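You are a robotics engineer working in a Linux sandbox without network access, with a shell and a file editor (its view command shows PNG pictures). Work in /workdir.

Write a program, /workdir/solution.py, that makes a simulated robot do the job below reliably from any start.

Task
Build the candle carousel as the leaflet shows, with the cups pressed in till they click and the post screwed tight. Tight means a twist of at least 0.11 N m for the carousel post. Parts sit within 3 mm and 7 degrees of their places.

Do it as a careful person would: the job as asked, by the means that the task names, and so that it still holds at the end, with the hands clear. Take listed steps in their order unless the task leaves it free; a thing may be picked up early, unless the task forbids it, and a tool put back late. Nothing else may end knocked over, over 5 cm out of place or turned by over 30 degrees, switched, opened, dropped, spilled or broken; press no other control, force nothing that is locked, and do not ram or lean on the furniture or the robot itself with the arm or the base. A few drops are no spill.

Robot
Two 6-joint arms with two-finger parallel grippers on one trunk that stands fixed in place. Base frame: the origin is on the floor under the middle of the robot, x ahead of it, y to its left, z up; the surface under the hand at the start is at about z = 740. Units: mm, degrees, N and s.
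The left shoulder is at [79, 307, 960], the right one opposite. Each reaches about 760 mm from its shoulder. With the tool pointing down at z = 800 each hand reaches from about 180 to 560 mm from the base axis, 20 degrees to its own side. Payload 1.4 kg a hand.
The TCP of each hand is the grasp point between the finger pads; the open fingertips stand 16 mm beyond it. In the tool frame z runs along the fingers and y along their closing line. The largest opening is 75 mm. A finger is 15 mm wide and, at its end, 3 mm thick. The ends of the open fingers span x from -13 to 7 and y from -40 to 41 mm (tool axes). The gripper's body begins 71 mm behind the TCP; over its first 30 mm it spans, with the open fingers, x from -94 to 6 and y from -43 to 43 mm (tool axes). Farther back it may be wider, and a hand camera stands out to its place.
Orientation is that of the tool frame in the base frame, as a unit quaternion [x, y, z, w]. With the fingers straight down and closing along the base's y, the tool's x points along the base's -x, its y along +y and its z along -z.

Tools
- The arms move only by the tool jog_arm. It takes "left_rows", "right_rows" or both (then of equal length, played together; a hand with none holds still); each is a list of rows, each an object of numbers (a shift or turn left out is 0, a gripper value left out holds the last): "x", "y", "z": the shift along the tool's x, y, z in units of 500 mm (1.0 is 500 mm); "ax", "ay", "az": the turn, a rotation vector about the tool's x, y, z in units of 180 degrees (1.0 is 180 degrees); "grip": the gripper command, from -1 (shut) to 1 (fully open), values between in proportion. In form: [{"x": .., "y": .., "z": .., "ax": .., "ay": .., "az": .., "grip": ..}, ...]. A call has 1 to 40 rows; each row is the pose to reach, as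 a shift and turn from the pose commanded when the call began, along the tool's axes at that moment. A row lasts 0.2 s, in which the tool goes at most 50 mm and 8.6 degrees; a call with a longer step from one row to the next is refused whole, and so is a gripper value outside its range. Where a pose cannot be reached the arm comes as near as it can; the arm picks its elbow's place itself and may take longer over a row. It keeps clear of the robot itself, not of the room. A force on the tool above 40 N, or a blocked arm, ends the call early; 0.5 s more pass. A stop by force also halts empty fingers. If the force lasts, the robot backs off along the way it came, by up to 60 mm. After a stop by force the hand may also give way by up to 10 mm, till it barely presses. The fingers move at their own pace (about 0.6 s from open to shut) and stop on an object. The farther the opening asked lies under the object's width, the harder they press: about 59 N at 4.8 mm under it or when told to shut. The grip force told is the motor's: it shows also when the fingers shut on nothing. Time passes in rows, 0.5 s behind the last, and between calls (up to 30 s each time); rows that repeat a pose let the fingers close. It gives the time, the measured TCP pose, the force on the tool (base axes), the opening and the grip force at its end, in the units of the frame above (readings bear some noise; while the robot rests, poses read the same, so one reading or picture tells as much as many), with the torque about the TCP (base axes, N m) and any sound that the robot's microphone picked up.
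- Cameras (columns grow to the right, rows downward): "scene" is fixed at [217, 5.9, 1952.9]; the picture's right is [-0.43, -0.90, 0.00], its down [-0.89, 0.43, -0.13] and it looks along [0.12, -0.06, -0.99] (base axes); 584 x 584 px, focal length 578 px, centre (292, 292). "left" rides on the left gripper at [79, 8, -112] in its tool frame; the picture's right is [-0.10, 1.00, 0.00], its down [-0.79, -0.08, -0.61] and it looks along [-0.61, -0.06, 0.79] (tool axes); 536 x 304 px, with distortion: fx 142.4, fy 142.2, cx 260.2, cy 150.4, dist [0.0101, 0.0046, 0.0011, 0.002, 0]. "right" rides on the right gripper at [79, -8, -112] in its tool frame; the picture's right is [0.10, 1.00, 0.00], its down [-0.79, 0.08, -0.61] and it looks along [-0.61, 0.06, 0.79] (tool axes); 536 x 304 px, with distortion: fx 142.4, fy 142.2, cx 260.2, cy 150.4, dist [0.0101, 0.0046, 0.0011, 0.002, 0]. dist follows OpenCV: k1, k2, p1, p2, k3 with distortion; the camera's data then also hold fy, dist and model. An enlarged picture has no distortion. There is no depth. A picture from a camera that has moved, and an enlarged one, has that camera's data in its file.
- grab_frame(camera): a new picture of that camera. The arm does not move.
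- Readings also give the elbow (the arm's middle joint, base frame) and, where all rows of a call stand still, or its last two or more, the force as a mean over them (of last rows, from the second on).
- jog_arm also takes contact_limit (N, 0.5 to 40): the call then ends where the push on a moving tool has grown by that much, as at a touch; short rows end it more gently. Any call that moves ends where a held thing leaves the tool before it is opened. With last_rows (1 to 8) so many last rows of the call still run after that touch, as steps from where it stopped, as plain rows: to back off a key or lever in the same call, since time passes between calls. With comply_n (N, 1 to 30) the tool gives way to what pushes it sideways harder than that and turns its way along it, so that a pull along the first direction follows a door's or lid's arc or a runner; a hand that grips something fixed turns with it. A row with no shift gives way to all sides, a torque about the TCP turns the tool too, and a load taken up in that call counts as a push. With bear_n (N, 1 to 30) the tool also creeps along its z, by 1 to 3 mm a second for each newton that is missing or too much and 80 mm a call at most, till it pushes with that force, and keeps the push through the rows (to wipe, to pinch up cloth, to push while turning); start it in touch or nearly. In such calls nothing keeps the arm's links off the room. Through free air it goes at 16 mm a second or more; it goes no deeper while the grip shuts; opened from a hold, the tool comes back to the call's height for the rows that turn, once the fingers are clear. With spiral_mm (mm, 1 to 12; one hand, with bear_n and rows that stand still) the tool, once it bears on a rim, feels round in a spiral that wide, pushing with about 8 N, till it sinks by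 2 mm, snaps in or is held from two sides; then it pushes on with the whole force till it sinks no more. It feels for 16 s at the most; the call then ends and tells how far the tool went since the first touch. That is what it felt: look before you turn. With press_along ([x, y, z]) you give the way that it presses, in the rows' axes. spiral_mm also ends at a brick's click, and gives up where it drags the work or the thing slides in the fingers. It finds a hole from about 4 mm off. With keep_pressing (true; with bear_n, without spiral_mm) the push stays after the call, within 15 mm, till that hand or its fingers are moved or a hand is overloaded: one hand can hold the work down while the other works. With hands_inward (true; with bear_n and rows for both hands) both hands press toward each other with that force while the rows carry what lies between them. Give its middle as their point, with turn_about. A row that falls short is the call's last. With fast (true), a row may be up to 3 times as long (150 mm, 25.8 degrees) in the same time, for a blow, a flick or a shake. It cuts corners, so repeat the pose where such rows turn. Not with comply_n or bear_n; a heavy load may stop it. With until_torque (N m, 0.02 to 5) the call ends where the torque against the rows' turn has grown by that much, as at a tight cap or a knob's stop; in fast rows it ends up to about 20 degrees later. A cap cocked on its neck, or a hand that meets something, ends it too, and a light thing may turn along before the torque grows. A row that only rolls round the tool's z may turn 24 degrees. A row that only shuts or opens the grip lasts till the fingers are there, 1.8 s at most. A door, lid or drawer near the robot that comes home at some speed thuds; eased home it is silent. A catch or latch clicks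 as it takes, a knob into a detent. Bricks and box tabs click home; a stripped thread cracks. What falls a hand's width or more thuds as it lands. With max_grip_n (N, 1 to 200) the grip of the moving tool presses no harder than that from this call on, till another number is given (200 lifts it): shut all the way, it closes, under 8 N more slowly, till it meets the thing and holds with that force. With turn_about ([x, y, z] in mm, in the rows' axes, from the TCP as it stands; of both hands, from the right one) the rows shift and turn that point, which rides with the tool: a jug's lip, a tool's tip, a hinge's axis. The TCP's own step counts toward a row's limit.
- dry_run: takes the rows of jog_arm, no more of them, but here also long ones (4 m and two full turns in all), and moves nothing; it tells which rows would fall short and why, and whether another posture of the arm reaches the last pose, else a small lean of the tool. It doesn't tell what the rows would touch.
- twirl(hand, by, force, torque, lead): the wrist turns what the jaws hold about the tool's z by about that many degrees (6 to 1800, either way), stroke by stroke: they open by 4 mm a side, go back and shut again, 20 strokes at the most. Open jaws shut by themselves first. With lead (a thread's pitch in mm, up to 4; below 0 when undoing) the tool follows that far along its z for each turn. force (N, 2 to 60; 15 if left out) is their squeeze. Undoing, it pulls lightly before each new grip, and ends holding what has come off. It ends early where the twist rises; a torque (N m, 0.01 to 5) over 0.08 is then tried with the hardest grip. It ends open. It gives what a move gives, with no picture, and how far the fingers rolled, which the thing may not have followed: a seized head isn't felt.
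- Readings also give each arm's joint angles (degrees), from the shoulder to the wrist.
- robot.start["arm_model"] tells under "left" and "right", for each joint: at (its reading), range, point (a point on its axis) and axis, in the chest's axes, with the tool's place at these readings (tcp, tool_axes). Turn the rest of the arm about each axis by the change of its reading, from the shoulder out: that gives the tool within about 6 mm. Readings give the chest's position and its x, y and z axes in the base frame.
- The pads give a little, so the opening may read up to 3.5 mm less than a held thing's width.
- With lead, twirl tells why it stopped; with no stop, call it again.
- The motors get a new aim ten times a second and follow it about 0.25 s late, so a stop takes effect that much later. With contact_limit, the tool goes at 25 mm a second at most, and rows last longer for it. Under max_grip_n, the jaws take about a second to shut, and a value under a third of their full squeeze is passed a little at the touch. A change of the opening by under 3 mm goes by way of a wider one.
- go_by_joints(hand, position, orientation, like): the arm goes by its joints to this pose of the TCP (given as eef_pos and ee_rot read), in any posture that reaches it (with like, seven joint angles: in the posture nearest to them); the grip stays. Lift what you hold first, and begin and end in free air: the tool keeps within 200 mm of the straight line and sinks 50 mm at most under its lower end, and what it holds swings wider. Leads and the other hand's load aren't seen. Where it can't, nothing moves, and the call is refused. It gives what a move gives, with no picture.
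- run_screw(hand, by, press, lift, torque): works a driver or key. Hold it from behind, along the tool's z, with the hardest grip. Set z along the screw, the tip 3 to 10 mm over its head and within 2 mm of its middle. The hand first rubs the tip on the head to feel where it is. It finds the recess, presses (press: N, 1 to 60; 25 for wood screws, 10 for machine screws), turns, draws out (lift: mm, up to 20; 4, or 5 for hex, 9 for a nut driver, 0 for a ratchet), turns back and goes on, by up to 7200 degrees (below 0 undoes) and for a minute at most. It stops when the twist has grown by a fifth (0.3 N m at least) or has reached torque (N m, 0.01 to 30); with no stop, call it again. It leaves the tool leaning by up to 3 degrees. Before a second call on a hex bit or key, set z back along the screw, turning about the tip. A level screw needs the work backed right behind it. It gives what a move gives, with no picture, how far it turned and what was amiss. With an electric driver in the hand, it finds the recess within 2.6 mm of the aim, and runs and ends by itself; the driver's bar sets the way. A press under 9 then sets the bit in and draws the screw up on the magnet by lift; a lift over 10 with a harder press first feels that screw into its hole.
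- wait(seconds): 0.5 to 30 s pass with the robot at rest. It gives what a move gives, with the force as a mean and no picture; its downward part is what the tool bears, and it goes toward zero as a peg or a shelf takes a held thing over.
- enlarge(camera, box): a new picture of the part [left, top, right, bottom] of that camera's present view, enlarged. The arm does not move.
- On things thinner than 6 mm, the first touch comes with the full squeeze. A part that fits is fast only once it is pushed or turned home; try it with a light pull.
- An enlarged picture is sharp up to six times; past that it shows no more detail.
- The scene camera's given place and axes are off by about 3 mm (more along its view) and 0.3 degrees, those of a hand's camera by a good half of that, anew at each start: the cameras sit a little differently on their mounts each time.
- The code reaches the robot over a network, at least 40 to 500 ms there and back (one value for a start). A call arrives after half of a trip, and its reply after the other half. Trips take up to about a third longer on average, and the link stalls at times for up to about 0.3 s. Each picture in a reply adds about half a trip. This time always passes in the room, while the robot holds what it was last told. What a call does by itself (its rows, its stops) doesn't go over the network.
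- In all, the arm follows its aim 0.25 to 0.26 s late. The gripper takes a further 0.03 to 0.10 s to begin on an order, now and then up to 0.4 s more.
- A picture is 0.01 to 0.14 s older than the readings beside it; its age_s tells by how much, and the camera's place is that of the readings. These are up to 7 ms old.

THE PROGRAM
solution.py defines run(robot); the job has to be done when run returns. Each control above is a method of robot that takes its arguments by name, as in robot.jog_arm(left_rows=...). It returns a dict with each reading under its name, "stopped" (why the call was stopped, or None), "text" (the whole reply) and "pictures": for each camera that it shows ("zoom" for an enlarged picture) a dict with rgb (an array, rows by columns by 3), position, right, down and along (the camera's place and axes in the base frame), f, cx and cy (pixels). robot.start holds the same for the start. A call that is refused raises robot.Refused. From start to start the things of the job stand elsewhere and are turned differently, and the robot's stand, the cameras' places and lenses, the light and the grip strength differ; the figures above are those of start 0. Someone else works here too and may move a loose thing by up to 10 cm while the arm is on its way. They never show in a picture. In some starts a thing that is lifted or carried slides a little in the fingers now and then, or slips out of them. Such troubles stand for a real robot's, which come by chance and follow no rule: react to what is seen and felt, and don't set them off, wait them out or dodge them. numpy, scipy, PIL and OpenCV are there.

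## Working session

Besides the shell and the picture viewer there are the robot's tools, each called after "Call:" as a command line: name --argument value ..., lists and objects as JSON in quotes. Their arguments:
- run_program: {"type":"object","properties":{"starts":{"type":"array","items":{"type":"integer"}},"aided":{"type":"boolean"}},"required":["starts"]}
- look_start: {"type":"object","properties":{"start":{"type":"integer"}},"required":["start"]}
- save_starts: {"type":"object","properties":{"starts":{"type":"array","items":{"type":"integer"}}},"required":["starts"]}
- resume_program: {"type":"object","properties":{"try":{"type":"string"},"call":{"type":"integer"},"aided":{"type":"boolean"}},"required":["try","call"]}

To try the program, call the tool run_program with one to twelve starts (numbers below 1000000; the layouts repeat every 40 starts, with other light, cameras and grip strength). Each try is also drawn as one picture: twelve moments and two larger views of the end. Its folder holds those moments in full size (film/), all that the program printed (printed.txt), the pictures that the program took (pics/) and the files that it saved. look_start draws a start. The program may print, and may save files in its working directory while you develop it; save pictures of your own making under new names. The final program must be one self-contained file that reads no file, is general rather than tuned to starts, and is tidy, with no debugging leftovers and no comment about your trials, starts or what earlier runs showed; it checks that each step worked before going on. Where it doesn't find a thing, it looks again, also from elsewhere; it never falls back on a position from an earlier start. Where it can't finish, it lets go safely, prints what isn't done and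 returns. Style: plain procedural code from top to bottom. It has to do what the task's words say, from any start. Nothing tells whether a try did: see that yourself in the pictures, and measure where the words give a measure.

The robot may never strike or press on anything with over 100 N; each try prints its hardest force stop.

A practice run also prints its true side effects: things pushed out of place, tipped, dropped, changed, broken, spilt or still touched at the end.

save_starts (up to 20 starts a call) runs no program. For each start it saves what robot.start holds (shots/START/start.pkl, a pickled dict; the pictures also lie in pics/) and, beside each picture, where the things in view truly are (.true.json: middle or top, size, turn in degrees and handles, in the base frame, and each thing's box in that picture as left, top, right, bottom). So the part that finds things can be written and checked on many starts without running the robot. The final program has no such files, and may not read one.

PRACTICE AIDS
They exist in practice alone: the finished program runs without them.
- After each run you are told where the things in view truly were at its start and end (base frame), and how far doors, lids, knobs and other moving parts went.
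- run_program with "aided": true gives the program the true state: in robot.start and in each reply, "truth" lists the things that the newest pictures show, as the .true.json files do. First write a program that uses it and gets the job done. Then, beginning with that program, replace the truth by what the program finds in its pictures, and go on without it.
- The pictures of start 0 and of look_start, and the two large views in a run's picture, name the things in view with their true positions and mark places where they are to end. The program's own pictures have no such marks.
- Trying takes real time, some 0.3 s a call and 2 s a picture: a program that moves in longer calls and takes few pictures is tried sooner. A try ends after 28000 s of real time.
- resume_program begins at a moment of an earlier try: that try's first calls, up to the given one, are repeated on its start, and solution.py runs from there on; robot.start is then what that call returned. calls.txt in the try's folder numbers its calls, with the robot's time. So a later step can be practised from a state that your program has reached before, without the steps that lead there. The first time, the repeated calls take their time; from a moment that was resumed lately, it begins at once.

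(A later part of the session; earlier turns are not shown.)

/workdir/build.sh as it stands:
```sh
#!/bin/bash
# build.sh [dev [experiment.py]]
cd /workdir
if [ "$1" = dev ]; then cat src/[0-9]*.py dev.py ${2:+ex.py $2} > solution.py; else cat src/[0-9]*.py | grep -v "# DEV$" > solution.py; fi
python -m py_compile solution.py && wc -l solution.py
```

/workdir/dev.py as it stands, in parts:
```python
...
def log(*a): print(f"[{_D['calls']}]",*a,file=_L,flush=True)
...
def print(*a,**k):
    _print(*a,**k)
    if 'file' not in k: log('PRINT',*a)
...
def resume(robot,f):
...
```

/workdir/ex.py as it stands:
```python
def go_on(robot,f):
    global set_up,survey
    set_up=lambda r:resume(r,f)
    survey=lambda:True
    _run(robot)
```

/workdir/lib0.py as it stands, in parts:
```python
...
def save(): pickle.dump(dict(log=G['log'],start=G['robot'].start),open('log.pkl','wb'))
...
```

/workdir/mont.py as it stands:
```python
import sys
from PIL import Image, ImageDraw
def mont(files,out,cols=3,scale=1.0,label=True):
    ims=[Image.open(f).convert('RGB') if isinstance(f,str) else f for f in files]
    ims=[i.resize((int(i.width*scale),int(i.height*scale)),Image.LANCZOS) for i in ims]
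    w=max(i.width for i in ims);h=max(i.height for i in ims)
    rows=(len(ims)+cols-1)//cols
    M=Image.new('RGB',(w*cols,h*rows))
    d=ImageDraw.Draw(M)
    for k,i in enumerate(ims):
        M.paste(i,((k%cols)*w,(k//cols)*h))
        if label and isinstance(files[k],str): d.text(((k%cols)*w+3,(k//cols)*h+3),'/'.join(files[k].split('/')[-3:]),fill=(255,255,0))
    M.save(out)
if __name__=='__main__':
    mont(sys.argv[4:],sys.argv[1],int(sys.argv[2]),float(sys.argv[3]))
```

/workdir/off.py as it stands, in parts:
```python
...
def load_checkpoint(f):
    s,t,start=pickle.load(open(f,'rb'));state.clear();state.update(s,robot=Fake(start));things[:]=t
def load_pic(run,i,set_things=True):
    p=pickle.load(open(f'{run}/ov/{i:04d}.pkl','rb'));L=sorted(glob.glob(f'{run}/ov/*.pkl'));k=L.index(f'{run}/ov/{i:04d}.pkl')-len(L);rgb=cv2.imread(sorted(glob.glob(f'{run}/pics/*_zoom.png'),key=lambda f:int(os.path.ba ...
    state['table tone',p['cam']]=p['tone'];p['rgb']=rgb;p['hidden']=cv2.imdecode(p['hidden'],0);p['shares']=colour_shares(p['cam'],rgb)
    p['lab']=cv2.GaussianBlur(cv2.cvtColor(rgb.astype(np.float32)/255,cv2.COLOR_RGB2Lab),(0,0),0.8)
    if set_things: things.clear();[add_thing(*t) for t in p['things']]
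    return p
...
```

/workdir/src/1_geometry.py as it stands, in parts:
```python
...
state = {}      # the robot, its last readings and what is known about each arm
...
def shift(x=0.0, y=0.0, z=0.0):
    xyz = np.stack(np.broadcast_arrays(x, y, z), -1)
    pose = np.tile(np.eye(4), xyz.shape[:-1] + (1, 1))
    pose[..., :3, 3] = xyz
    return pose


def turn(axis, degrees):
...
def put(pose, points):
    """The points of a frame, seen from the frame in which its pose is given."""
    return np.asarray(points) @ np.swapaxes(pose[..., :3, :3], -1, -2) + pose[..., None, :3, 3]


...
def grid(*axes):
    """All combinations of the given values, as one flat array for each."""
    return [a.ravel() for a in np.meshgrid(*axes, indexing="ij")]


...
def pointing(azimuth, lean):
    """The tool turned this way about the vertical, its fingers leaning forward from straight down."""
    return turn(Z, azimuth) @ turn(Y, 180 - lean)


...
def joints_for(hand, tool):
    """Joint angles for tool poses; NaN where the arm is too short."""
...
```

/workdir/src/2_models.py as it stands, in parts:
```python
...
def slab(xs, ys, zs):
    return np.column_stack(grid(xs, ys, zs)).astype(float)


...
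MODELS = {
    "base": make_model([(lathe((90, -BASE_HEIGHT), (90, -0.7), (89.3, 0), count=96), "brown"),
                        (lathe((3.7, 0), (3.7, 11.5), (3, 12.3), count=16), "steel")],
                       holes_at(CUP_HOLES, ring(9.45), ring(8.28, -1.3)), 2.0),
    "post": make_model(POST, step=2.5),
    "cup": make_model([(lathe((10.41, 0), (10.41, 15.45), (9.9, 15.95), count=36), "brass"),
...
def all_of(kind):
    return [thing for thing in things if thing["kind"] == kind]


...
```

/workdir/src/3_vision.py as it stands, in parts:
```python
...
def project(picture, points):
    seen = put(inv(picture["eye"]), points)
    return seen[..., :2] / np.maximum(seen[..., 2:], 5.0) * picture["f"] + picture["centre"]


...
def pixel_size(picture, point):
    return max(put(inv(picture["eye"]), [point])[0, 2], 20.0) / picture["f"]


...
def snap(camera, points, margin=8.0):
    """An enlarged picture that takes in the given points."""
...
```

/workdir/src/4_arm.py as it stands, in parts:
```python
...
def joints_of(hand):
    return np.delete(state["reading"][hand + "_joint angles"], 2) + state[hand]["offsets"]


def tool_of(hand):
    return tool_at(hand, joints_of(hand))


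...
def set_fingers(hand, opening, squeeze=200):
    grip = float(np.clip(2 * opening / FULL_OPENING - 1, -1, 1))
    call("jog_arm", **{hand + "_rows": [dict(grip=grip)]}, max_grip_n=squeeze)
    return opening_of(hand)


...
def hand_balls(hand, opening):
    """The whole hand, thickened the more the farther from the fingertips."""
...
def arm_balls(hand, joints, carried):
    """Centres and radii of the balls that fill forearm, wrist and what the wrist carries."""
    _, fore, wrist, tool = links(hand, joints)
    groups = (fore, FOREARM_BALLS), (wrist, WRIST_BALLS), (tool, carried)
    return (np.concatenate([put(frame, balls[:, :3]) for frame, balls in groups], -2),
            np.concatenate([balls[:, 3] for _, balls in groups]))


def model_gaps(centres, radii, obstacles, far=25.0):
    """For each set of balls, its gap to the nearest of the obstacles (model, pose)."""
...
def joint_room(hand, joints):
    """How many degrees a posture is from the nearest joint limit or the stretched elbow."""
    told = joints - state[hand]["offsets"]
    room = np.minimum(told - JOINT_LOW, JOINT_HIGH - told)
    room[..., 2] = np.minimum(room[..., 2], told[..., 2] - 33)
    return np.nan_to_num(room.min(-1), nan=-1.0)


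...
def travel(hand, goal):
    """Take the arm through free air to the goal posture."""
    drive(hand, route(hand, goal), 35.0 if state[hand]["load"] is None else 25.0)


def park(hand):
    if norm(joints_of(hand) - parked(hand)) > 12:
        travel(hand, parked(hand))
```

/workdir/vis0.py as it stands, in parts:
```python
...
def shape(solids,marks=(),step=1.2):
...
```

View /tmp/m.png

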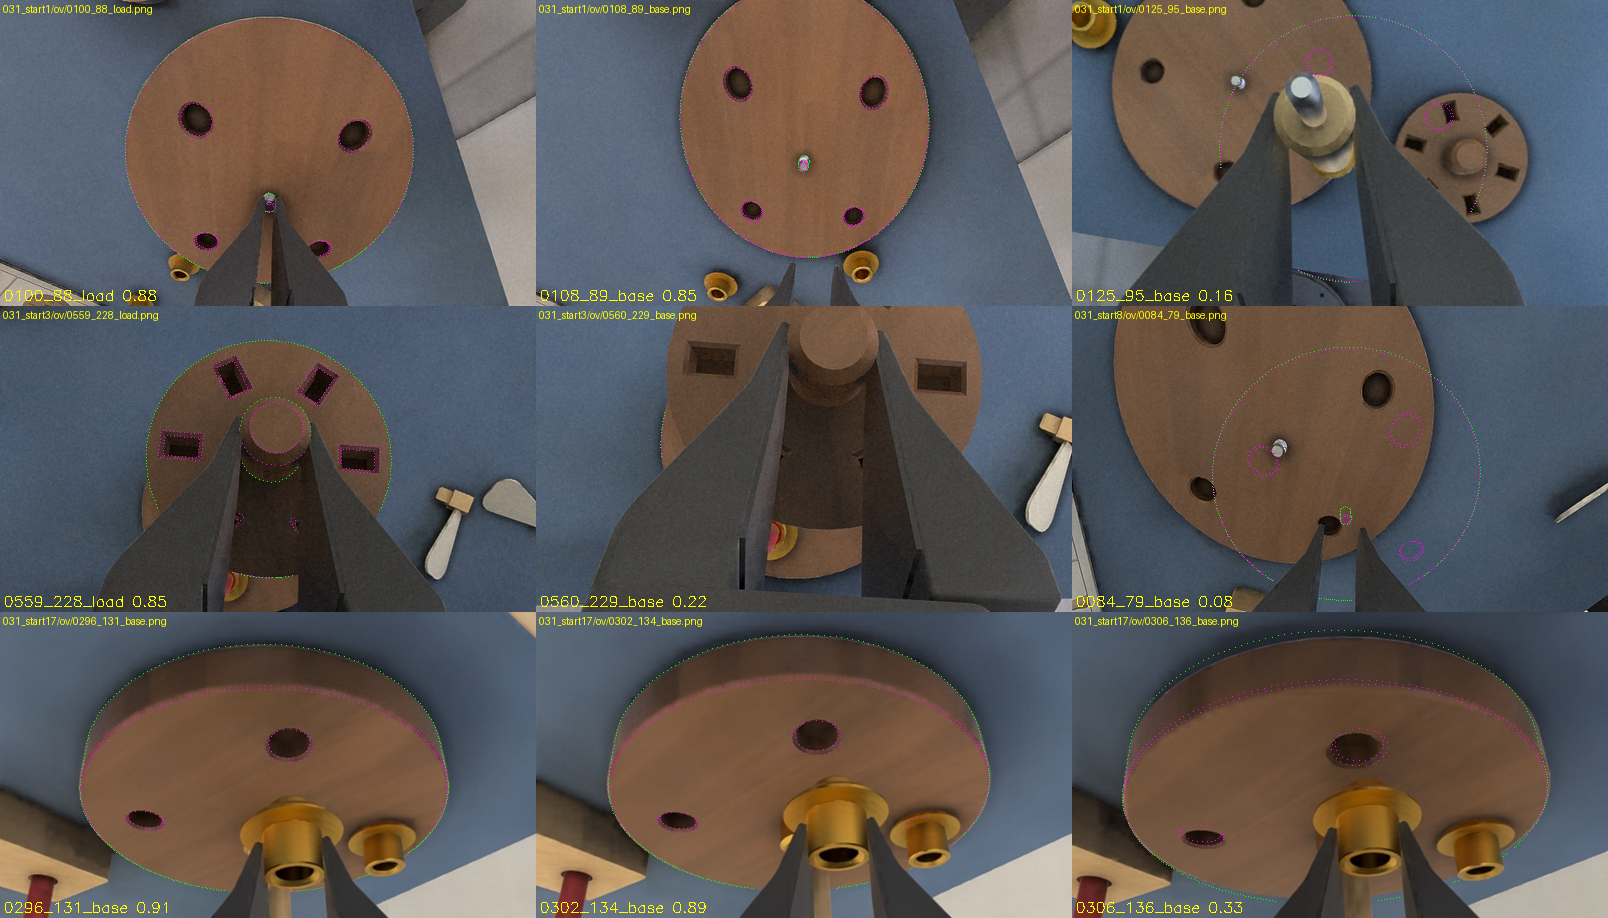

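View /workdir/runs/031_start17/film.png

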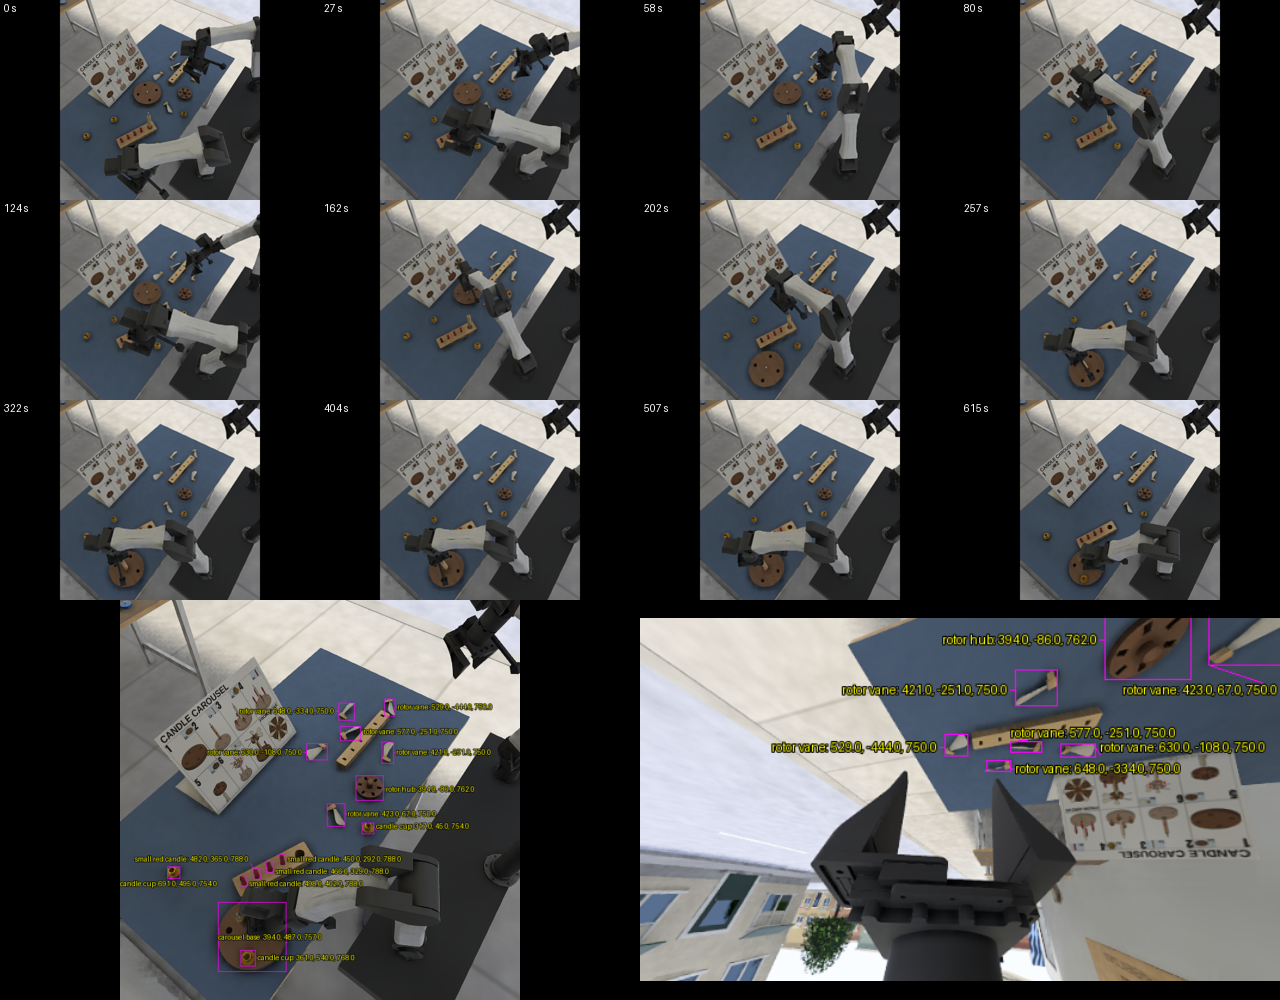

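```bash
cd /workdir && for s in 1 8 3; do echo == $s; grep -E "recognise base|offsets|THING (base|hub|cand.*rack)" runs/031_start$s/dev.txt | cut -c1-190 | head -34; done
```

```text
== 1
[12] recognise base pic 12 [ 488. -137.  760.] q 0.94 (array([ 512.8, -124.5,  746.1]), array([48.,  5., -0.])) t13
[12] recognise base pic 12 [ 344. -179.  760.] q 0.14 (array([ 311.1, -201.1,  755.1]), array([47.,  4.,  1.])) t13
[14] recognise base pic 14 [ 513. -125.  746.] q 0.88 (array([ 509.7, -126.8,  752. ]), array([48.,  5.,  0.])) t15
[14] offsets [0. 0. 0. 0. 0. 0.] [0. 0. 0.] [ 0.    0.08 -0.51 -4.11 -1.63  0.41] [-0.  -0.  -3.4] [ 540.79 -100.84] 47.8
[16] recognise base pic 16 [ 541. -101.  756.] q 0.91 (array([539.9, -98.7, 755.7]), array([47.,  1., -1.])) t18
[16] offsets [0. 0. 0. 0. 0. 0.] [0. 0. 0.] [ 0.    0.08 -0.4  -4.31 -0.65  3.32] [ 0. -0. -3.] [ 542.71 -103.97] 44.7
[18] recognise base pic 18 [ 543. -104.  756.] q 0.91 (array([ 539.6, -105.2,  751.1]), array([45.,  1., -0.])) t21
[18] offsets [0. 0. 0. 0. 0. 0.] [0. 0. 0.] [ 0.    0.2  -0.65 -3.96 -1.33  2.64] [-0.   0.  -2.3] [ 539.61 -100.29] 45.5
[20] recognise base pic 20 [ 540. -100.  756.] q 0.93 (array([538.3, -99.7, 756.4]), array([45.,  0.,  1.])) t25
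[20] offsets [0. 0. 0. 0. 0. 0.] [0. 0. 0.] [ 0.    0.07 -0.73 -3.77 -1.26  2.73] [-0.  -0.  -3.5] [ 538.99 -100.73] 45.4
[23] recognise base pic 23 [ 539. -101.  756.] q 0.57 (array([ 522.7, -122.8,  768.8]), array([74.,  2., -1.])) t31
[23] offsets [ -1.05   0.55   0.52   2.81 -12.44 -25.81] [39.8 34.7  2.2] [ 2.59  0.05 -0.73 -3.74 -1.26  2.63] [-39.8 -34.7  -3.6] [ 489.52 -114.16] 48.1
[26] recognise base pic 26 [ 490. -114.  756.] q 0.15 (array([448.5, -50.9, 743. ]), array([35.,  3., -9.])) t36
[28] recognise base pic 28 [ 490. -114.  756.] q 0.15 (array([ 487.2, -231.9,  738.1]), array([17.,  4.,  4.])) t39
[30] recognise base pic 30 [ 490. -114.  756.] q 0.15 (array([ 460.7, -101.1,  748.9]), array([11., -2.,  2.])) t42
[32] recognise base pic 32 [ 490. -114.  756.] q 0.18 (array([ 508.1, -250.4,  750.7]), array([39., -7.,  9.])) t46
[34] recognise base pic 34 [ 490. -114.  756.] q 0.17 (array([396.5, -34.8, 767.9]), array([79.,  1., -7.])) t50
[36] recognise base pic 36 [ 490. -114.  756.] q 0.57 (array([ 481.6, -122.1,  755.8]), array([58.,  4.,  3.])) t53
[36] offsets [ 5.44 -0.15  0.43  1.4  -2.1  -8.55] [ 0.7 93.7 -3.8] [16.62  0.06 -0.72 -3.77 -1.26  2.57] [ -0.7 -93.7  -3.5] [461.26 -65.92] 62.2
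[39] recognise base pic 39 [461. -66. 756.] q 0.31 (array([ 465.7, -107.7,  760.1]), array([25., -5., -2.])) t58
[60] recognise base pic 60 [461. -66. 756.] q 0.86 (array([462.1, -61.6, 757.3]), array([62., -0.,  0.])) t130
[60] offsets [ 5.45 -0.15  0.43  1.4  -2.1  -8.55] [ 0.7 94.4 -3.8] [16.68  0.35 -0.67 -4.01 -1.26  2.73] [ -0.7 -94.4  -1.5] [461.16 -65.3 ] 62.2
[62] recognise base pic 62 [461. -65. 756.] q 0.89 (array([461.2, -63.6, 755.9]), array([62.,  0.,  0.])) t134
[62] offsets [ 5.45 -0.15  0.43  1.4  -2.1  -8.55] [ 0.7 94.6 -3.8] [16.66  0.32 -0.36 -4.3  -1.3   2.67] [ -0.7 -94.6  -0.4] [461.15 -65.13] 62.2
[64] recognise base pic 64 [461. -65. 756.] q 0.90 (array([460.5, -64.6, 757.3]), array([62.,  0.,  1.])) t138
[64] offsets [ 5.46 -0.15  0.43  1.4  -2.1  -8.55] [ 0.7 94.9 -3.8] [16.71  0.35 -0.4  -4.32 -1.27  2.73] [ -0.7 -94.9  -0.6] [461.06 -64.9 ] 62.2
[67] recognise base pic 67 [461. -65. 756.] q 0.57 (array([470.2, -59.9, 758.2]), array([84., -2., -2.])) t144
[67] offsets [12.24  0.28  0.03  1.4   0.   -3.69] [  0.1 137.8  -3.2] [23.97  0.35 -0.4  -4.32 -1.27  2.73] [  -0.1 -137.8   -0.6] [416.77 -59.69] 69.5
[69] recognise base pic 69 [417. -60. 756.] q 0.87 (array([415.3, -58.7, 756.6]), array([31.,  0.,  0.])) t148
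[69] offsets [ 8.48 -0.07  0.33  1.39  0.02 -3.66] [  0.3 109.   -4.8] [18.99  0.35 -0.4  -4.32 -1.27  2.73] [  -0.3 -109.    -0.6] [448.09 -63.26] 64.5
[71] recognise base pic 71 [448. -63. 756.] q 0.76 (array([449.9, -63.6, 755.4]), array([35., -1., -1.])) t153
[71] offsets [ 8.28  0.09  0.35  1.45  0.07 -3.26] [  0.3 107.2  -2.7] [18.77  0.35 -0.4  -4.32 -1.27  2.73] [  -0.3 -107.2   -0.6] [449.36 -62.92] 64.3
[71] THING base [449.4 -62.9 756.2] [64.  0.  0.] done 
[71] THING candle rack [501.4 225.4 741.5] [-98.  -1.  -4.]  
== 8
[12] recognise base pic 12 [450.  20. 760.] q 0.58 (array([458.1,  24. , 771.8]), array([-5., -2.,  4.])) t13
[14] recognise base pic 14 [458.  24. 772.] q 0.60 (array([452.7,  25.8, 766. ]), array([ 7., -2.,  4.])) t15
[14] offsets [0. 0. 0. 0. 0. 0.] [0. 0. 0.] [ 0.    0.47  0.68  2.65  1.97 -0.62] [-0.  -0.   1.3] [440.47  -3.74] 6.5
[16] recognise base pic 16 [440.  -4. 756.] q 0.59 (array([442.9,  -5.6, 756.7]), array([82.,  0.,  0.])) t18
[16] offsets [0. 0. 0. 0. 0. 0.] [0. 0. 0.] [ 0.    0.15  1.17  2.29  1.24 -1.7 ] [-0.   0.   1.2] [439.16  -0.91] 0.8
[18] recognise base pic 18 [439.  -1. 756.] q 0.60 (array([438.7,  -1.9, 756.8]), array([76., -0., -1.])) t21
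[18] offsets [0. 0. 0. 0. 0. 0.] [0. 0. 0.] [-0.    0.25  0.43  3.1   1.41 -1.2 ] [ 0.   0.  -1.1] [438.16  -2.56] -6.7
[20] recognise base pic 20 [438.  -3. 756.] q 0.89 (array([439. ,  -2.9, 756.7]), array([46.,  0.,  0.])) t26
[20] offsets [0. 0. 0. 0. 0. 0.] [0. 0. 0.] [-0.    0.31  0.17  3.26  1.45 -1.28] [ 0.  -0.  -2.1] [438.94  -2.74] -10.6
[23] recognise base pic 23 [439.  -3. 756.] q 0.86 (array([451.2,  -5.6, 759.3]), array([40., -0.,  0.])) t31
[23] offsets [ 0.2   0.36  0.31  1.2   7.66 34.41] [ -6.5 -15.5   1.3] [-0.84  0.31  0.17  3.25  1.45 -1.22] [ 6.5 15.5 -2.1] [449.78   7.27] -14.5
[25] recognise base pic 25 [450.   7. 756.] q 0.94 (array([443.3,  13.5, 743.9]), array([73., 12.,  4.])) t35
[25] offsets [-11.49  -0.07   0.63  -0.63   1.52   7.16] [  -0.2 -101.4   -1.1] [-16.08   0.3    0.09   3.35   1.45  -1.09] [  0.2 101.4  -2.5] [506.56 -17.8 ] -30.4
[28] recognise base pic 28 [507. -18. 756.] q 0.48 (array([502.1, -14.2, 749.1]), array([33.,  0.,  1.])) t39
[30] recognise base pic 30 [507. -18. 756.] q 0.92 (array([507.9, -23.5, 759.7]), array([59.,  1., -1.])) t43
[30] offsets [-12.83  -0.3    1.03  -0.63   0.78   5.56] [  -0.1 -106.6   -0.5] [-16.58   0.3    0.09   3.35   1.45  -1.09] [  0.1 106.6  -2.5] [508.07 -16.54] -30.9
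[32] recognise base pic 32 [508. -17. 756.] q 0.59 (array([505.8, -13. , 750.2]), array([52., -0.,  1.])) t47
[32] offsets [-13.5   -0.2    0.56   0.     0.27   5.39] [  -0.1 -107.    -0.1] [-16.24   0.3    0.09   3.35   1.45  -1.09] [  0.1 107.   -2.5] [506.95 -13.48] -30.6
[53] recognise base pic 53 [507. -13. 756.] q 0.57 (array([504.7, -12.4, 756.3]), array([49., -0.,  1.])) t121
[53] offsets [-13.06  -0.2    0.56   0.     0.27   5.39] [  -0.1 -104.2   -0.1] [-15.93   0.28   0.02   3.47   1.5   -1.16] [  0.1 104.2  -2.9] [505.36 -14.11] -31.0
[55] recognise base pic 55 [505. -14. 756.] q 0.59 (array([505.1, -15.2, 756.6]), array([60.,  0.,  0.])) t126
[55] offsets [-13.28  -0.2    0.56   0.     0.27   5.39] [  -0.1 -106.2   -0.1] [-16.19   0.27  -0.23   3.71   1.52  -1.1 ] [  0.1 106.2  -4.1] [506.15 -14.45] -30.8
[57] recognise base pic 57 [506. -14. 756.] q 0.90 (array([504.3, -14.2, 758.4]), array([30., -0., -0.])) t130
[57] offsets [-12.86  -0.2    0.56   0.     0.27   5.39] [  -0.1 -103.3   -0.1] [-15.87   0.24  -0.63   4.16   1.5   -1.04] [  0.1 103.3  -6.2] [504.6  -14.79] -31.2
[60] recognise base pic 60 [505. -15. 756.] q 0.84 (array([503.9, -13.9, 758.5]), array([58.,  1., -0.])) t138
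[60] offsets [-12.86   0.08   0.23   0.14   0.36   5.27] [  -0.1 -104.2   -0.4] [-16.01   0.24  -0.63   4.16   1.5   -1.04] [  0.1 104.2  -6.2] [505.06 -15.01] -31.4
[62] recognise base pic 62 [505. -15. 756.] q 0.84 (array([503.8, -14.6, 757.6]), array([59.,  1.,  0.])) t144
[62] offsets [-12.74   0.04   0.02   0.29   0.45   5.46] [  -0.1 -103.7   -2. ] [-15.96   0.24  -0.63   4.16   1.5   -1.04] [  0.1 103.7  -6.2] [504.9  -15.09] -31.3
[64] recognise base pic 64 [505. -15. 756.] q 0.92 (array([505.2, -16.8, 757.1]), array([59.,  1.,  0.])) t148
[64] offsets [-12.79  -0.07   0.31   0.08   0.44   5.31] [  -0.1 -104.    -1.7] [-16.02   0.24  -0.63   4.16   1.5   -1.04] [  0.1 104.   -6.2] [505.07 -15.21] -31.4
[64] THING base [505.1 -15.2 756.2] [-31.   0.   0.] done 
[64] THING candle rack [483.3 235.8 752.7] [-79.   0.  -1.]  
[64] THING hub [ 272.9 -151.1  759.4] [27.  0.  0.]  
== 3
[12] recognise base pic 12 [474. -11. 760.] q 0.94 (array([489.3,  -0.9, 759.2]), array([59., -1.,  1.])) t12
[14] recognise base pic 14 [489.  -1. 759.] q 0.59 (array([494.5,  -7.3, 759.2]), array([-0.,  1.,  1.])) t14
[14] offsets [0. 0. 0. 0. 0. 0.] [0. 0. 0.] [-0.    0.27  0.12 -0.27  1.16 -0.41] [-0.  -0.  -0.9] [500.06 -14.39] 89.8
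[16] recognise base pic 16 [500. -14. 756.] q 0.90 (array([501.2, -15.7, 758.2]), array([58.,  0., -1.])) t17
[16] offsets [0. 0. 0. 0. 0. 0.] [0. 0. 0.] [ 0.   -0.2   0.62 -0.15  1.36  1.45] [-0.   0.  -1.6] [497.57 -16.85] 70.1
[18] recognise base pic 18 [498. -17. 756.] q 0.92 (array([499.9, -19.8, 758. ]), array([56., -1., -1.])) t20
[18] offsets [0. 0. 0. 0. 0. 0.] [0. 0. 0.] [-0.   -0.42  0.41  0.55  1.78  2.44] [ 0.  -0.  -2.8] [496.13 -21.48] 55.8
[20] recognise base pic 20 [496. -21. 756.] q 0.92 (array([495.4, -21.3, 754.1]), array([55.,  0.,  1.])) t24
[20] offsets [0. 0. 0. 0. 0. 0.] [0. 0. 0.] [ 0.   -0.49  0.23  0.82  1.95  2.54] [ 0.  -0.  -3.5] [496.19 -22.53] 55.5
[23] recognise base pic 23 [496. -23. 756.] q 0.88 (array([501.8, -26.4, 762.7]), array([57.,  0., -1.])) t30
[23] offsets [ 0.11  0.35  0.31  0.55 -0.07 -0.7 ] [ 0.2  0.4 -0.3] [ 0.15 -0.49  0.23  0.82  1.95  2.54] [-0.2 -0.4 -3.5] [495.22 -21.83] 55.7
[25] recognise base pic 25 [495. -22. 756.] q 0.92 (array([496.5, -21.6, 757.6]), array([56.,  0., -0.])) t32
[25] offsets [-0.12  0.01  0.86  0.39 -0.31 -1.29] [ 0.6 -1.  -0.5] [-0.01 -0.49  0.23  0.81  1.95  2.55] [-0.6  1.  -3.5] [495.61 -21.6 ] 55.5
[27] recognise base pic 27 [496. -22. 756.] q 0.58 (array([493.3, -18.8, 752.4]), array([ 1., -0.,  1.])) t36
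[27] offsets [-0.34 -0.05  0.55  0.96 -0.83 -1.77] [ 2.  -1.2 -1.1] [-0.01 -0.49  0.23  0.82  1.95  2.56] [-2.   1.2 -3.5] [494.2 -21.4] 55.5
[29] recognise base pic 29 [494. -21. 756.] q 0.91 (array([494. , -23.6, 755.2]), array([55.,  1.,  1.])) t40
[29] offsets [-0.46 -0.2   0.36  1.33 -0.79 -1.81] [ 2.2 -2.1 -2.5] [-0.09 -0.49  0.23  0.81  1.95  2.56] [-2.2  2.1 -3.4] [494.39 -21.09] 55.4
[50] recognise base pic 50 [494. -21. 756.] q 0.89 (array([492.3, -21. , 758.9]), array([56., -0.,  0.])) t90
[50] offsets [-0.48 -0.2   0.36  1.33 -0.79 -1.81] [ 2.1 -2.2 -2.5] [-0.12 -0.27 -0.04  0.94  1.94  2.54] [-2.1  2.2 -3.7] [494.36 -21.07] 55.4
[52] recognise base pic 52 [494. -21. 756.] q 0.61 (array([494.6, -20.2, 758.4]), array([3., 0., 0.])) t94
[52] offsets [-0.58 -0.2   0.36  1.33 -0.79 -1.81] [ 2.2 -2.7 -2.5] [-0.2  -0.05 -0.16  0.89  1.95  2.57] [-2.2  2.7 -3.1] [495.04 -20.75] 55.5
[54] recognise base pic 54 [495. -21. 756.] q 0.55 (array([496.1, -19. , 756.8]), array([26.,  0., -0.])) t98
[56] recognise base pic 56 [495. -21. 756.] q 0.91 (array([495.3, -19.8, 757.3]), array([55.,  0.,  0.])) t101
[56] offsets [-0.53 -0.2   0.36  1.33 -0.79 -1.81] [ 2.3 -2.2 -2.5] [-0.15 -0.09  0.07  0.66  1.94  2.56] [-2.3  2.2 -2.6] [494.82 -20.62] 55.5
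[59] recognise base pic 59 [495. -21. 756.] q 0.89 (array([495.6, -20.9, 757.1]), array([55., -0.,  0.])) t108
[59] offsets [-0.51 -0.17  0.46  1.21 -0.79 -1.77] [ 2.2 -2.  -2.1] [-0.14 -0.09  0.07  0.66  1.94  2.55] [-2.2  2.  -2.6] [494.83 -20.72] 55.5
[61] recognise base pic 61 [495. -21. 756.] q 0.93 (array([495.4, -20.1, 758.2]), array([55.,  0., -0.])) t111
[61] offsets [-0.5   0.1   0.33  1.17 -0.74 -1.75] [ 2.  -2.1 -1.1] [-0.16 -0.09  0.07  0.66  1.94  2.55] [-2.   2.1 -2.6] [495.11 -20.73] 55.5
[63] recognise base pic 63 [495. -21. 756.] q 0.92 (array([493.9, -20.4, 757.3]), array([55.,  0.,  1.])) t116
[63] offsets [-0.45  0.05  0.38  1.12 -0.7  -1.59] [ 2.  -1.8 -1.5] [-0.11 -0.09  0.07  0.66  1.94  2.55] [-2.   1.8 -2.6] [494.86 -20.69] 55.5
[63] THING base [494.9 -20.7 756.2] [56.  0.  0.] done 
[63] THING candle rack [567.8 298.9 751.8] [-69.   0.   0.]  
[63] THING hub [ 345.1 -396.9  760. ] [51.  1.  0.]  
[90] recognise base pic 90 [459.  19. 756.] q 0.83 (array([458.8,  18.1, 757.3]), array([70.,  0.,  1.])) t157
```

```bash
cd /workdir && cat > /tmp/a1.py <<'E'
exec(open('/workdir/off.py').read())
load_checkpoint('runs/031_start17/cp279.pkl')
base=all_of('base')[0];post=all_of('post')[0]
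for i in (295,296,298,300,302,305,306):
    p=pickle.load(open(f'runs/031_start17/ov/{i:04d}.pkl','rb'))
    q=p['joints']+state['left']['offsets']
    pp=[t for k,t in p['things'] if k=='post'][0]
    balls=hand_balls('left',20)
    c,r=arm_balls('left',q[None],balls)
    g=[model_gaps(c[:,k:k+1],r[k:k+1],[(MODELS['post'],pp)],60)[0] for k in range(len(r))]
    k=np.argmin(g);print(i,q.round(),'gap %.1f'%min(g),k,len(r),put(inv(p['tool']),[c[0,k]])[0].round(),r[k].round(),'pin top in tool',put(inv(p['tool'])@pp,[(0,0,194),(0,0,161),(0,0,120)]).round().tolist())
E
python /tmp/a1.py; ls runs/031_start17/film/
```

```text
295 [-32.   5. 141.   3.  94.   6.] gap 7.0 157 191 [-78. -25. -60.] 15.0 pin top in tool [[-125.0, -14.0, -80.0], [-108.0, -14.0, -52.0], [-87.0, -14.0, -16.0]]
296 [-32.   5. 141.   3.  94.   6.] gap 7.0 157 191 [-78. -25. -60.] 15.0 pin top in tool [[-125.0, -14.0, -80.0], [-108.0, -14.0, -52.0], [-87.0, -14.0, -16.0]]
298 [-32.   8. 139.   5.  95.   5.] gap 4.0 157 191 [-78. -25. -60.] 15.0 pin top in tool [[-125.0, -15.0, -87.0], [-109.0, -15.0, -58.0], [-89.0, -16.0, -23.0]]
300 [-31.   8. 138.   5.  95.   6.] gap 3.0 157 191 [-78. -25. -60.] 15.0 pin top in tool [[-124.0, -15.0, -88.0], [-108.0, -15.0, -59.0], [-88.0, -16.0, -24.0]]
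302 [-30.   8. 138.   7.  96.   8.] gap 5.0 157 191 [-78. -25. -60.] 15.0 pin top in tool [[-126.0, -13.0, -88.0], [-110.0, -13.0, -59.0], [-90.0, -14.0, -24.0]]
305 [-29.  11. 139.   1.  97.  11.] gap 1.0 157 191 [-78. -25. -60.] 15.0 pin top in tool [[-128.0, -10.0, -98.0], [-111.0, -11.0, -70.0], [-89.0, -11.0, -35.0]]
306 [-29.  11. 139.   1.  97.  11.] gap 1.0 157 191 [-78. -25. -60.] 15.0 pin top in tool [[-128.0, -10.0, -98.0], [-111.0, -10.0, -70.0], [-89.0, -11.0, -35.0]]
00_0s.png
01_27s.png
02_58s.png
03_80s.png
04_124s.png
05_162s.png
06_202s.png
07_257s.png
08_322s.png
09_404s.png
10_507s.png
11_615s.png
```

```bash
cd /workdir && ls runs/031_start17/ runs/031_start17/pics | tail -22; python -c "
from PIL import Image
im=Image.open('runs/031_start17/film/11_615s.png');print(im.size)
w,h=im.size
im.crop((int(w*.15),int(h*.55),int(w*.85),h)).resize((1225,788),Image.LANCZOS).save('/tmp/m.png')"
```

```text
322_zoom.json
322_zoom.png
325_zoom.json
325_zoom.png
328_zoom.json
328_zoom.png
334_zoom.json
334_zoom.png
337_zoom.json
337_zoom.png
338_zoom.json
338_zoom.png
340_zoom.json
340_zoom.png
342_zoom.json
342_zoom.png
344_zoom.json
344_zoom.png
347_zoom.json
347_zoom.png
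348_zoom.json
348_zoom.png
(640, 400)
```

View /tmp/m.png

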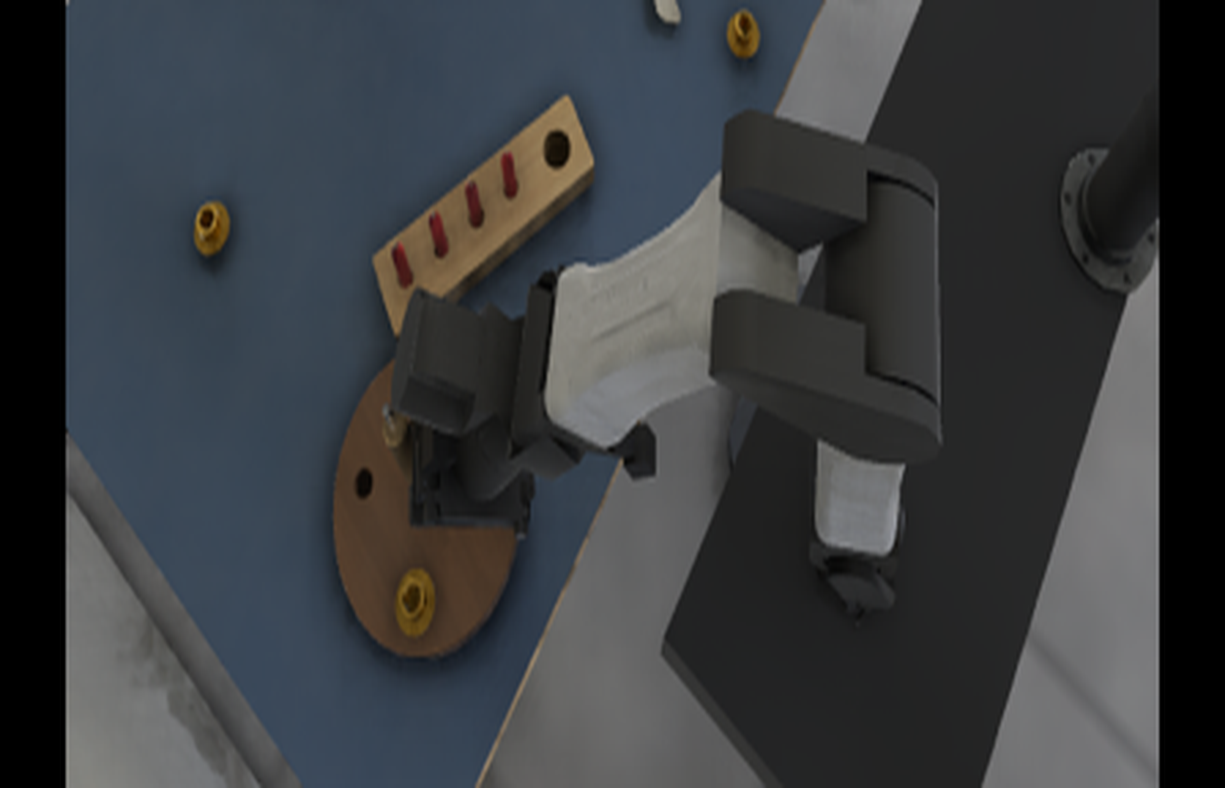

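```bash
cd /workdir && cat > e20.py <<'E'
def experiment(robot):
    resume(robot,'/workdir/runs/031_start3/cp63.pkl')
    park('right');park('left')
    set_fingers('left',20)
    T=shift(330,90,900)@pointing(-25,0)
    travel('left',joints_for('left',T))
    Tl=tool_of('left')
    n=0
    for centre,dist in (((-50,0,-40),260),((-60,0,-110),300)):
      for az in (0,35,-35):
        c=put(Tl,[centre])[0]
        best=None
        way=(Tl@turn(Z,az))[:3,1]
        want=c-way*dist
        sw,ti,ro=grid(np.arange(0,120,7.5),np.arange(20,130,7.5),np.arange(-90,91,30))
        tools=pointing(sw,ti)@turn(Z,ro)
        tools[:,:3,3]=want-put(tools,[state['right']['mount'][:3,3]])[:,0]
        q=joints_for('right',tools);ok=joint_room('right',q)>5
        look=(tools@turn(Y,-30))[:,:3,2]@way
        look[~ok]=-1
        for k in np.argsort(-look)[:40]:
            if look[k]<0.7: break
            try: travel('right',q[k])
            except Trouble as e: continue
            p=snap('right',put(Tl,slab((-140,40),(-40,40),(centre[2]-70,centre[2]+70))),0)
            _pk.dump((Tl,joints_of('left')),open(f"ov/L{p['id']}.pk",'wb'));log('pic',p['id'],look[k]);break
E
./build.sh dev e20.py
```

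```text
1975 solution.py
```

Call:
resume_program --try "031_start3" --call 63

```text
start 3: the program ran to its end; ended at 172 s after 15 calls; force stops 0; side effects: none; picture: runs/032_start3/film.png
truly, at the start (base frame, mm): carousel base middle [496.0, -19.0, 756.0], turned 11.0 degrees; small red candle middle [538.0, 381.0, 788.0], turned -68.0 degrees; small red candle middle [553.0, 344.0, 788.0], turned -68.0 degrees; small red candle middle [568.0, 306.0, 788.0], turned -68.0 degrees; small red candle middle [583.0, 269.0, 788.0], turned -68.0 degrees; rotor hub middle [356.0, -396.0, 762.0], turned 51.0 degrees; rotor vane middle [591.0, -444.0, 750.0], turned -128.0 degrees; rotor vane middle [298.0, -12.0, 750.0], turned 153.0 degrees; rotor vane middle [584.0, -343.0, 750.0], turned -176.0 degrees; rotor vane middle [322.0, -94.0, 750.0], turned 60.0 degrees; rotor vane middle [315.0, -188.0, 750.0], turned -3.0 degrees; rotor vane middle [530.0, -198.0, 750.0], turned 106.0 degrees; candle cup middle [439.0, 164.0, 754.0], turned -5.0 degrees; candle cup middle [431.0, 322.0, 754.0], turned -162.0 degrees; candle cup middle [317.0, 260.0, 754.0], turned -91.0 degrees; candle cup middle [401.0, 428.0, 754.0], turned 31.0 degrees
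truly, at the end (base frame, mm): carousel base middle [496.0, -19.0, 756.0], turned 11.0 degrees; small red candle middle [538.0, 381.0, 788.0], turned -68.0 degrees; small red candle middle [553.0, 344.0, 788.0], turned -68.0 degrees; small red candle middle [568.0, 306.0, 788.0], turned -68.0 degrees; small red candle middle [583.0, 269.0, 788.0], turned -68.0 degrees; rotor hub middle [356.0, -396.0, 762.0], turned 51.0 degrees; rotor vane middle [591.0, -444.0, 750.0], turned -128.0 degrees; rotor vane middle [298.0, -12.0, 750.0], turned 153.0 degrees; rotor vane middle [584.0, -343.0, 750.0], turned -176.0 degrees; rotor vane middle [322.0, -94.0, 750.0], turned 60.0 degrees; rotor vane middle [315.0, -188.0, 750.0], turned -3.0 degrees; rotor vane middle [530.0, -198.0, 750.0], turned 106.0 degrees; candle cup middle [439.0, 164.0, 754.0], turned -5.0 degrees; candle cup middle [431.0, 322.0, 754.0], turned -162.0 degrees; candle cup middle [317.0, 260.0, 754.0], turned -91.0 degrees; candle cup middle [401.0, 428.0, 754.0], turned 31.0 degrees
```

```bash
cd /workdir && grep -E "pic|Trace|Error" runs/032_start3/dev.txt; cat > /tmp/a2.py <<'E'
exec(open('/workdir/off.py').read())
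load_checkpoint('runs/031_start3/cp63.pkl')
out=[]
for f in sorted(glob.glob('runs/032_start3/ov/L*.pk')):
    i=int(f.split('L')[-1][:-3]);p=load_pic('runs/032_start3',i);Tl,q=pickle.load(open(f,'rb'))
    im=cv2.resize(p['rgb'],None,fx=2,fy=2,interpolation=cv2.INTER_CUBIC);im=(255*(im/255.)**.6).astype(np.uint8)
    c,r=arm_balls('left',q[None],hand_balls('left',20));c=c[0]
    m=np.zeros(im.shape[:2],np.uint8)
    for a,b in zip(c,r):
        u,v=project(p,[a])[0]*2;cv2.circle(m,(int(u),int(v)),int(2*b/pixel_size(p,a)),1,-1)
    im[(m>0)&(cv2.erode(m,np.ones((3,3)))==0)]=(0,255,0)
    cv2.imwrite(f'/tmp/g{len(out)}.png',im[...,::-1]);out.append(f'/tmp/g{len(out)}.png')
os.system('python mont.py /tmp/m.png 2 0.8 '+' '.join(out))
E
python /tmp/a2.py
```

```text
[68] pic 68 0.999756804723131
[70] pic 70 0.9995585100621067
[72] pic 72 0.999788961484463
[74] pic 74 0.999756804723131
[76] pic 76 0.9995585100621067
[78] pic 78 0.999788961484463
```

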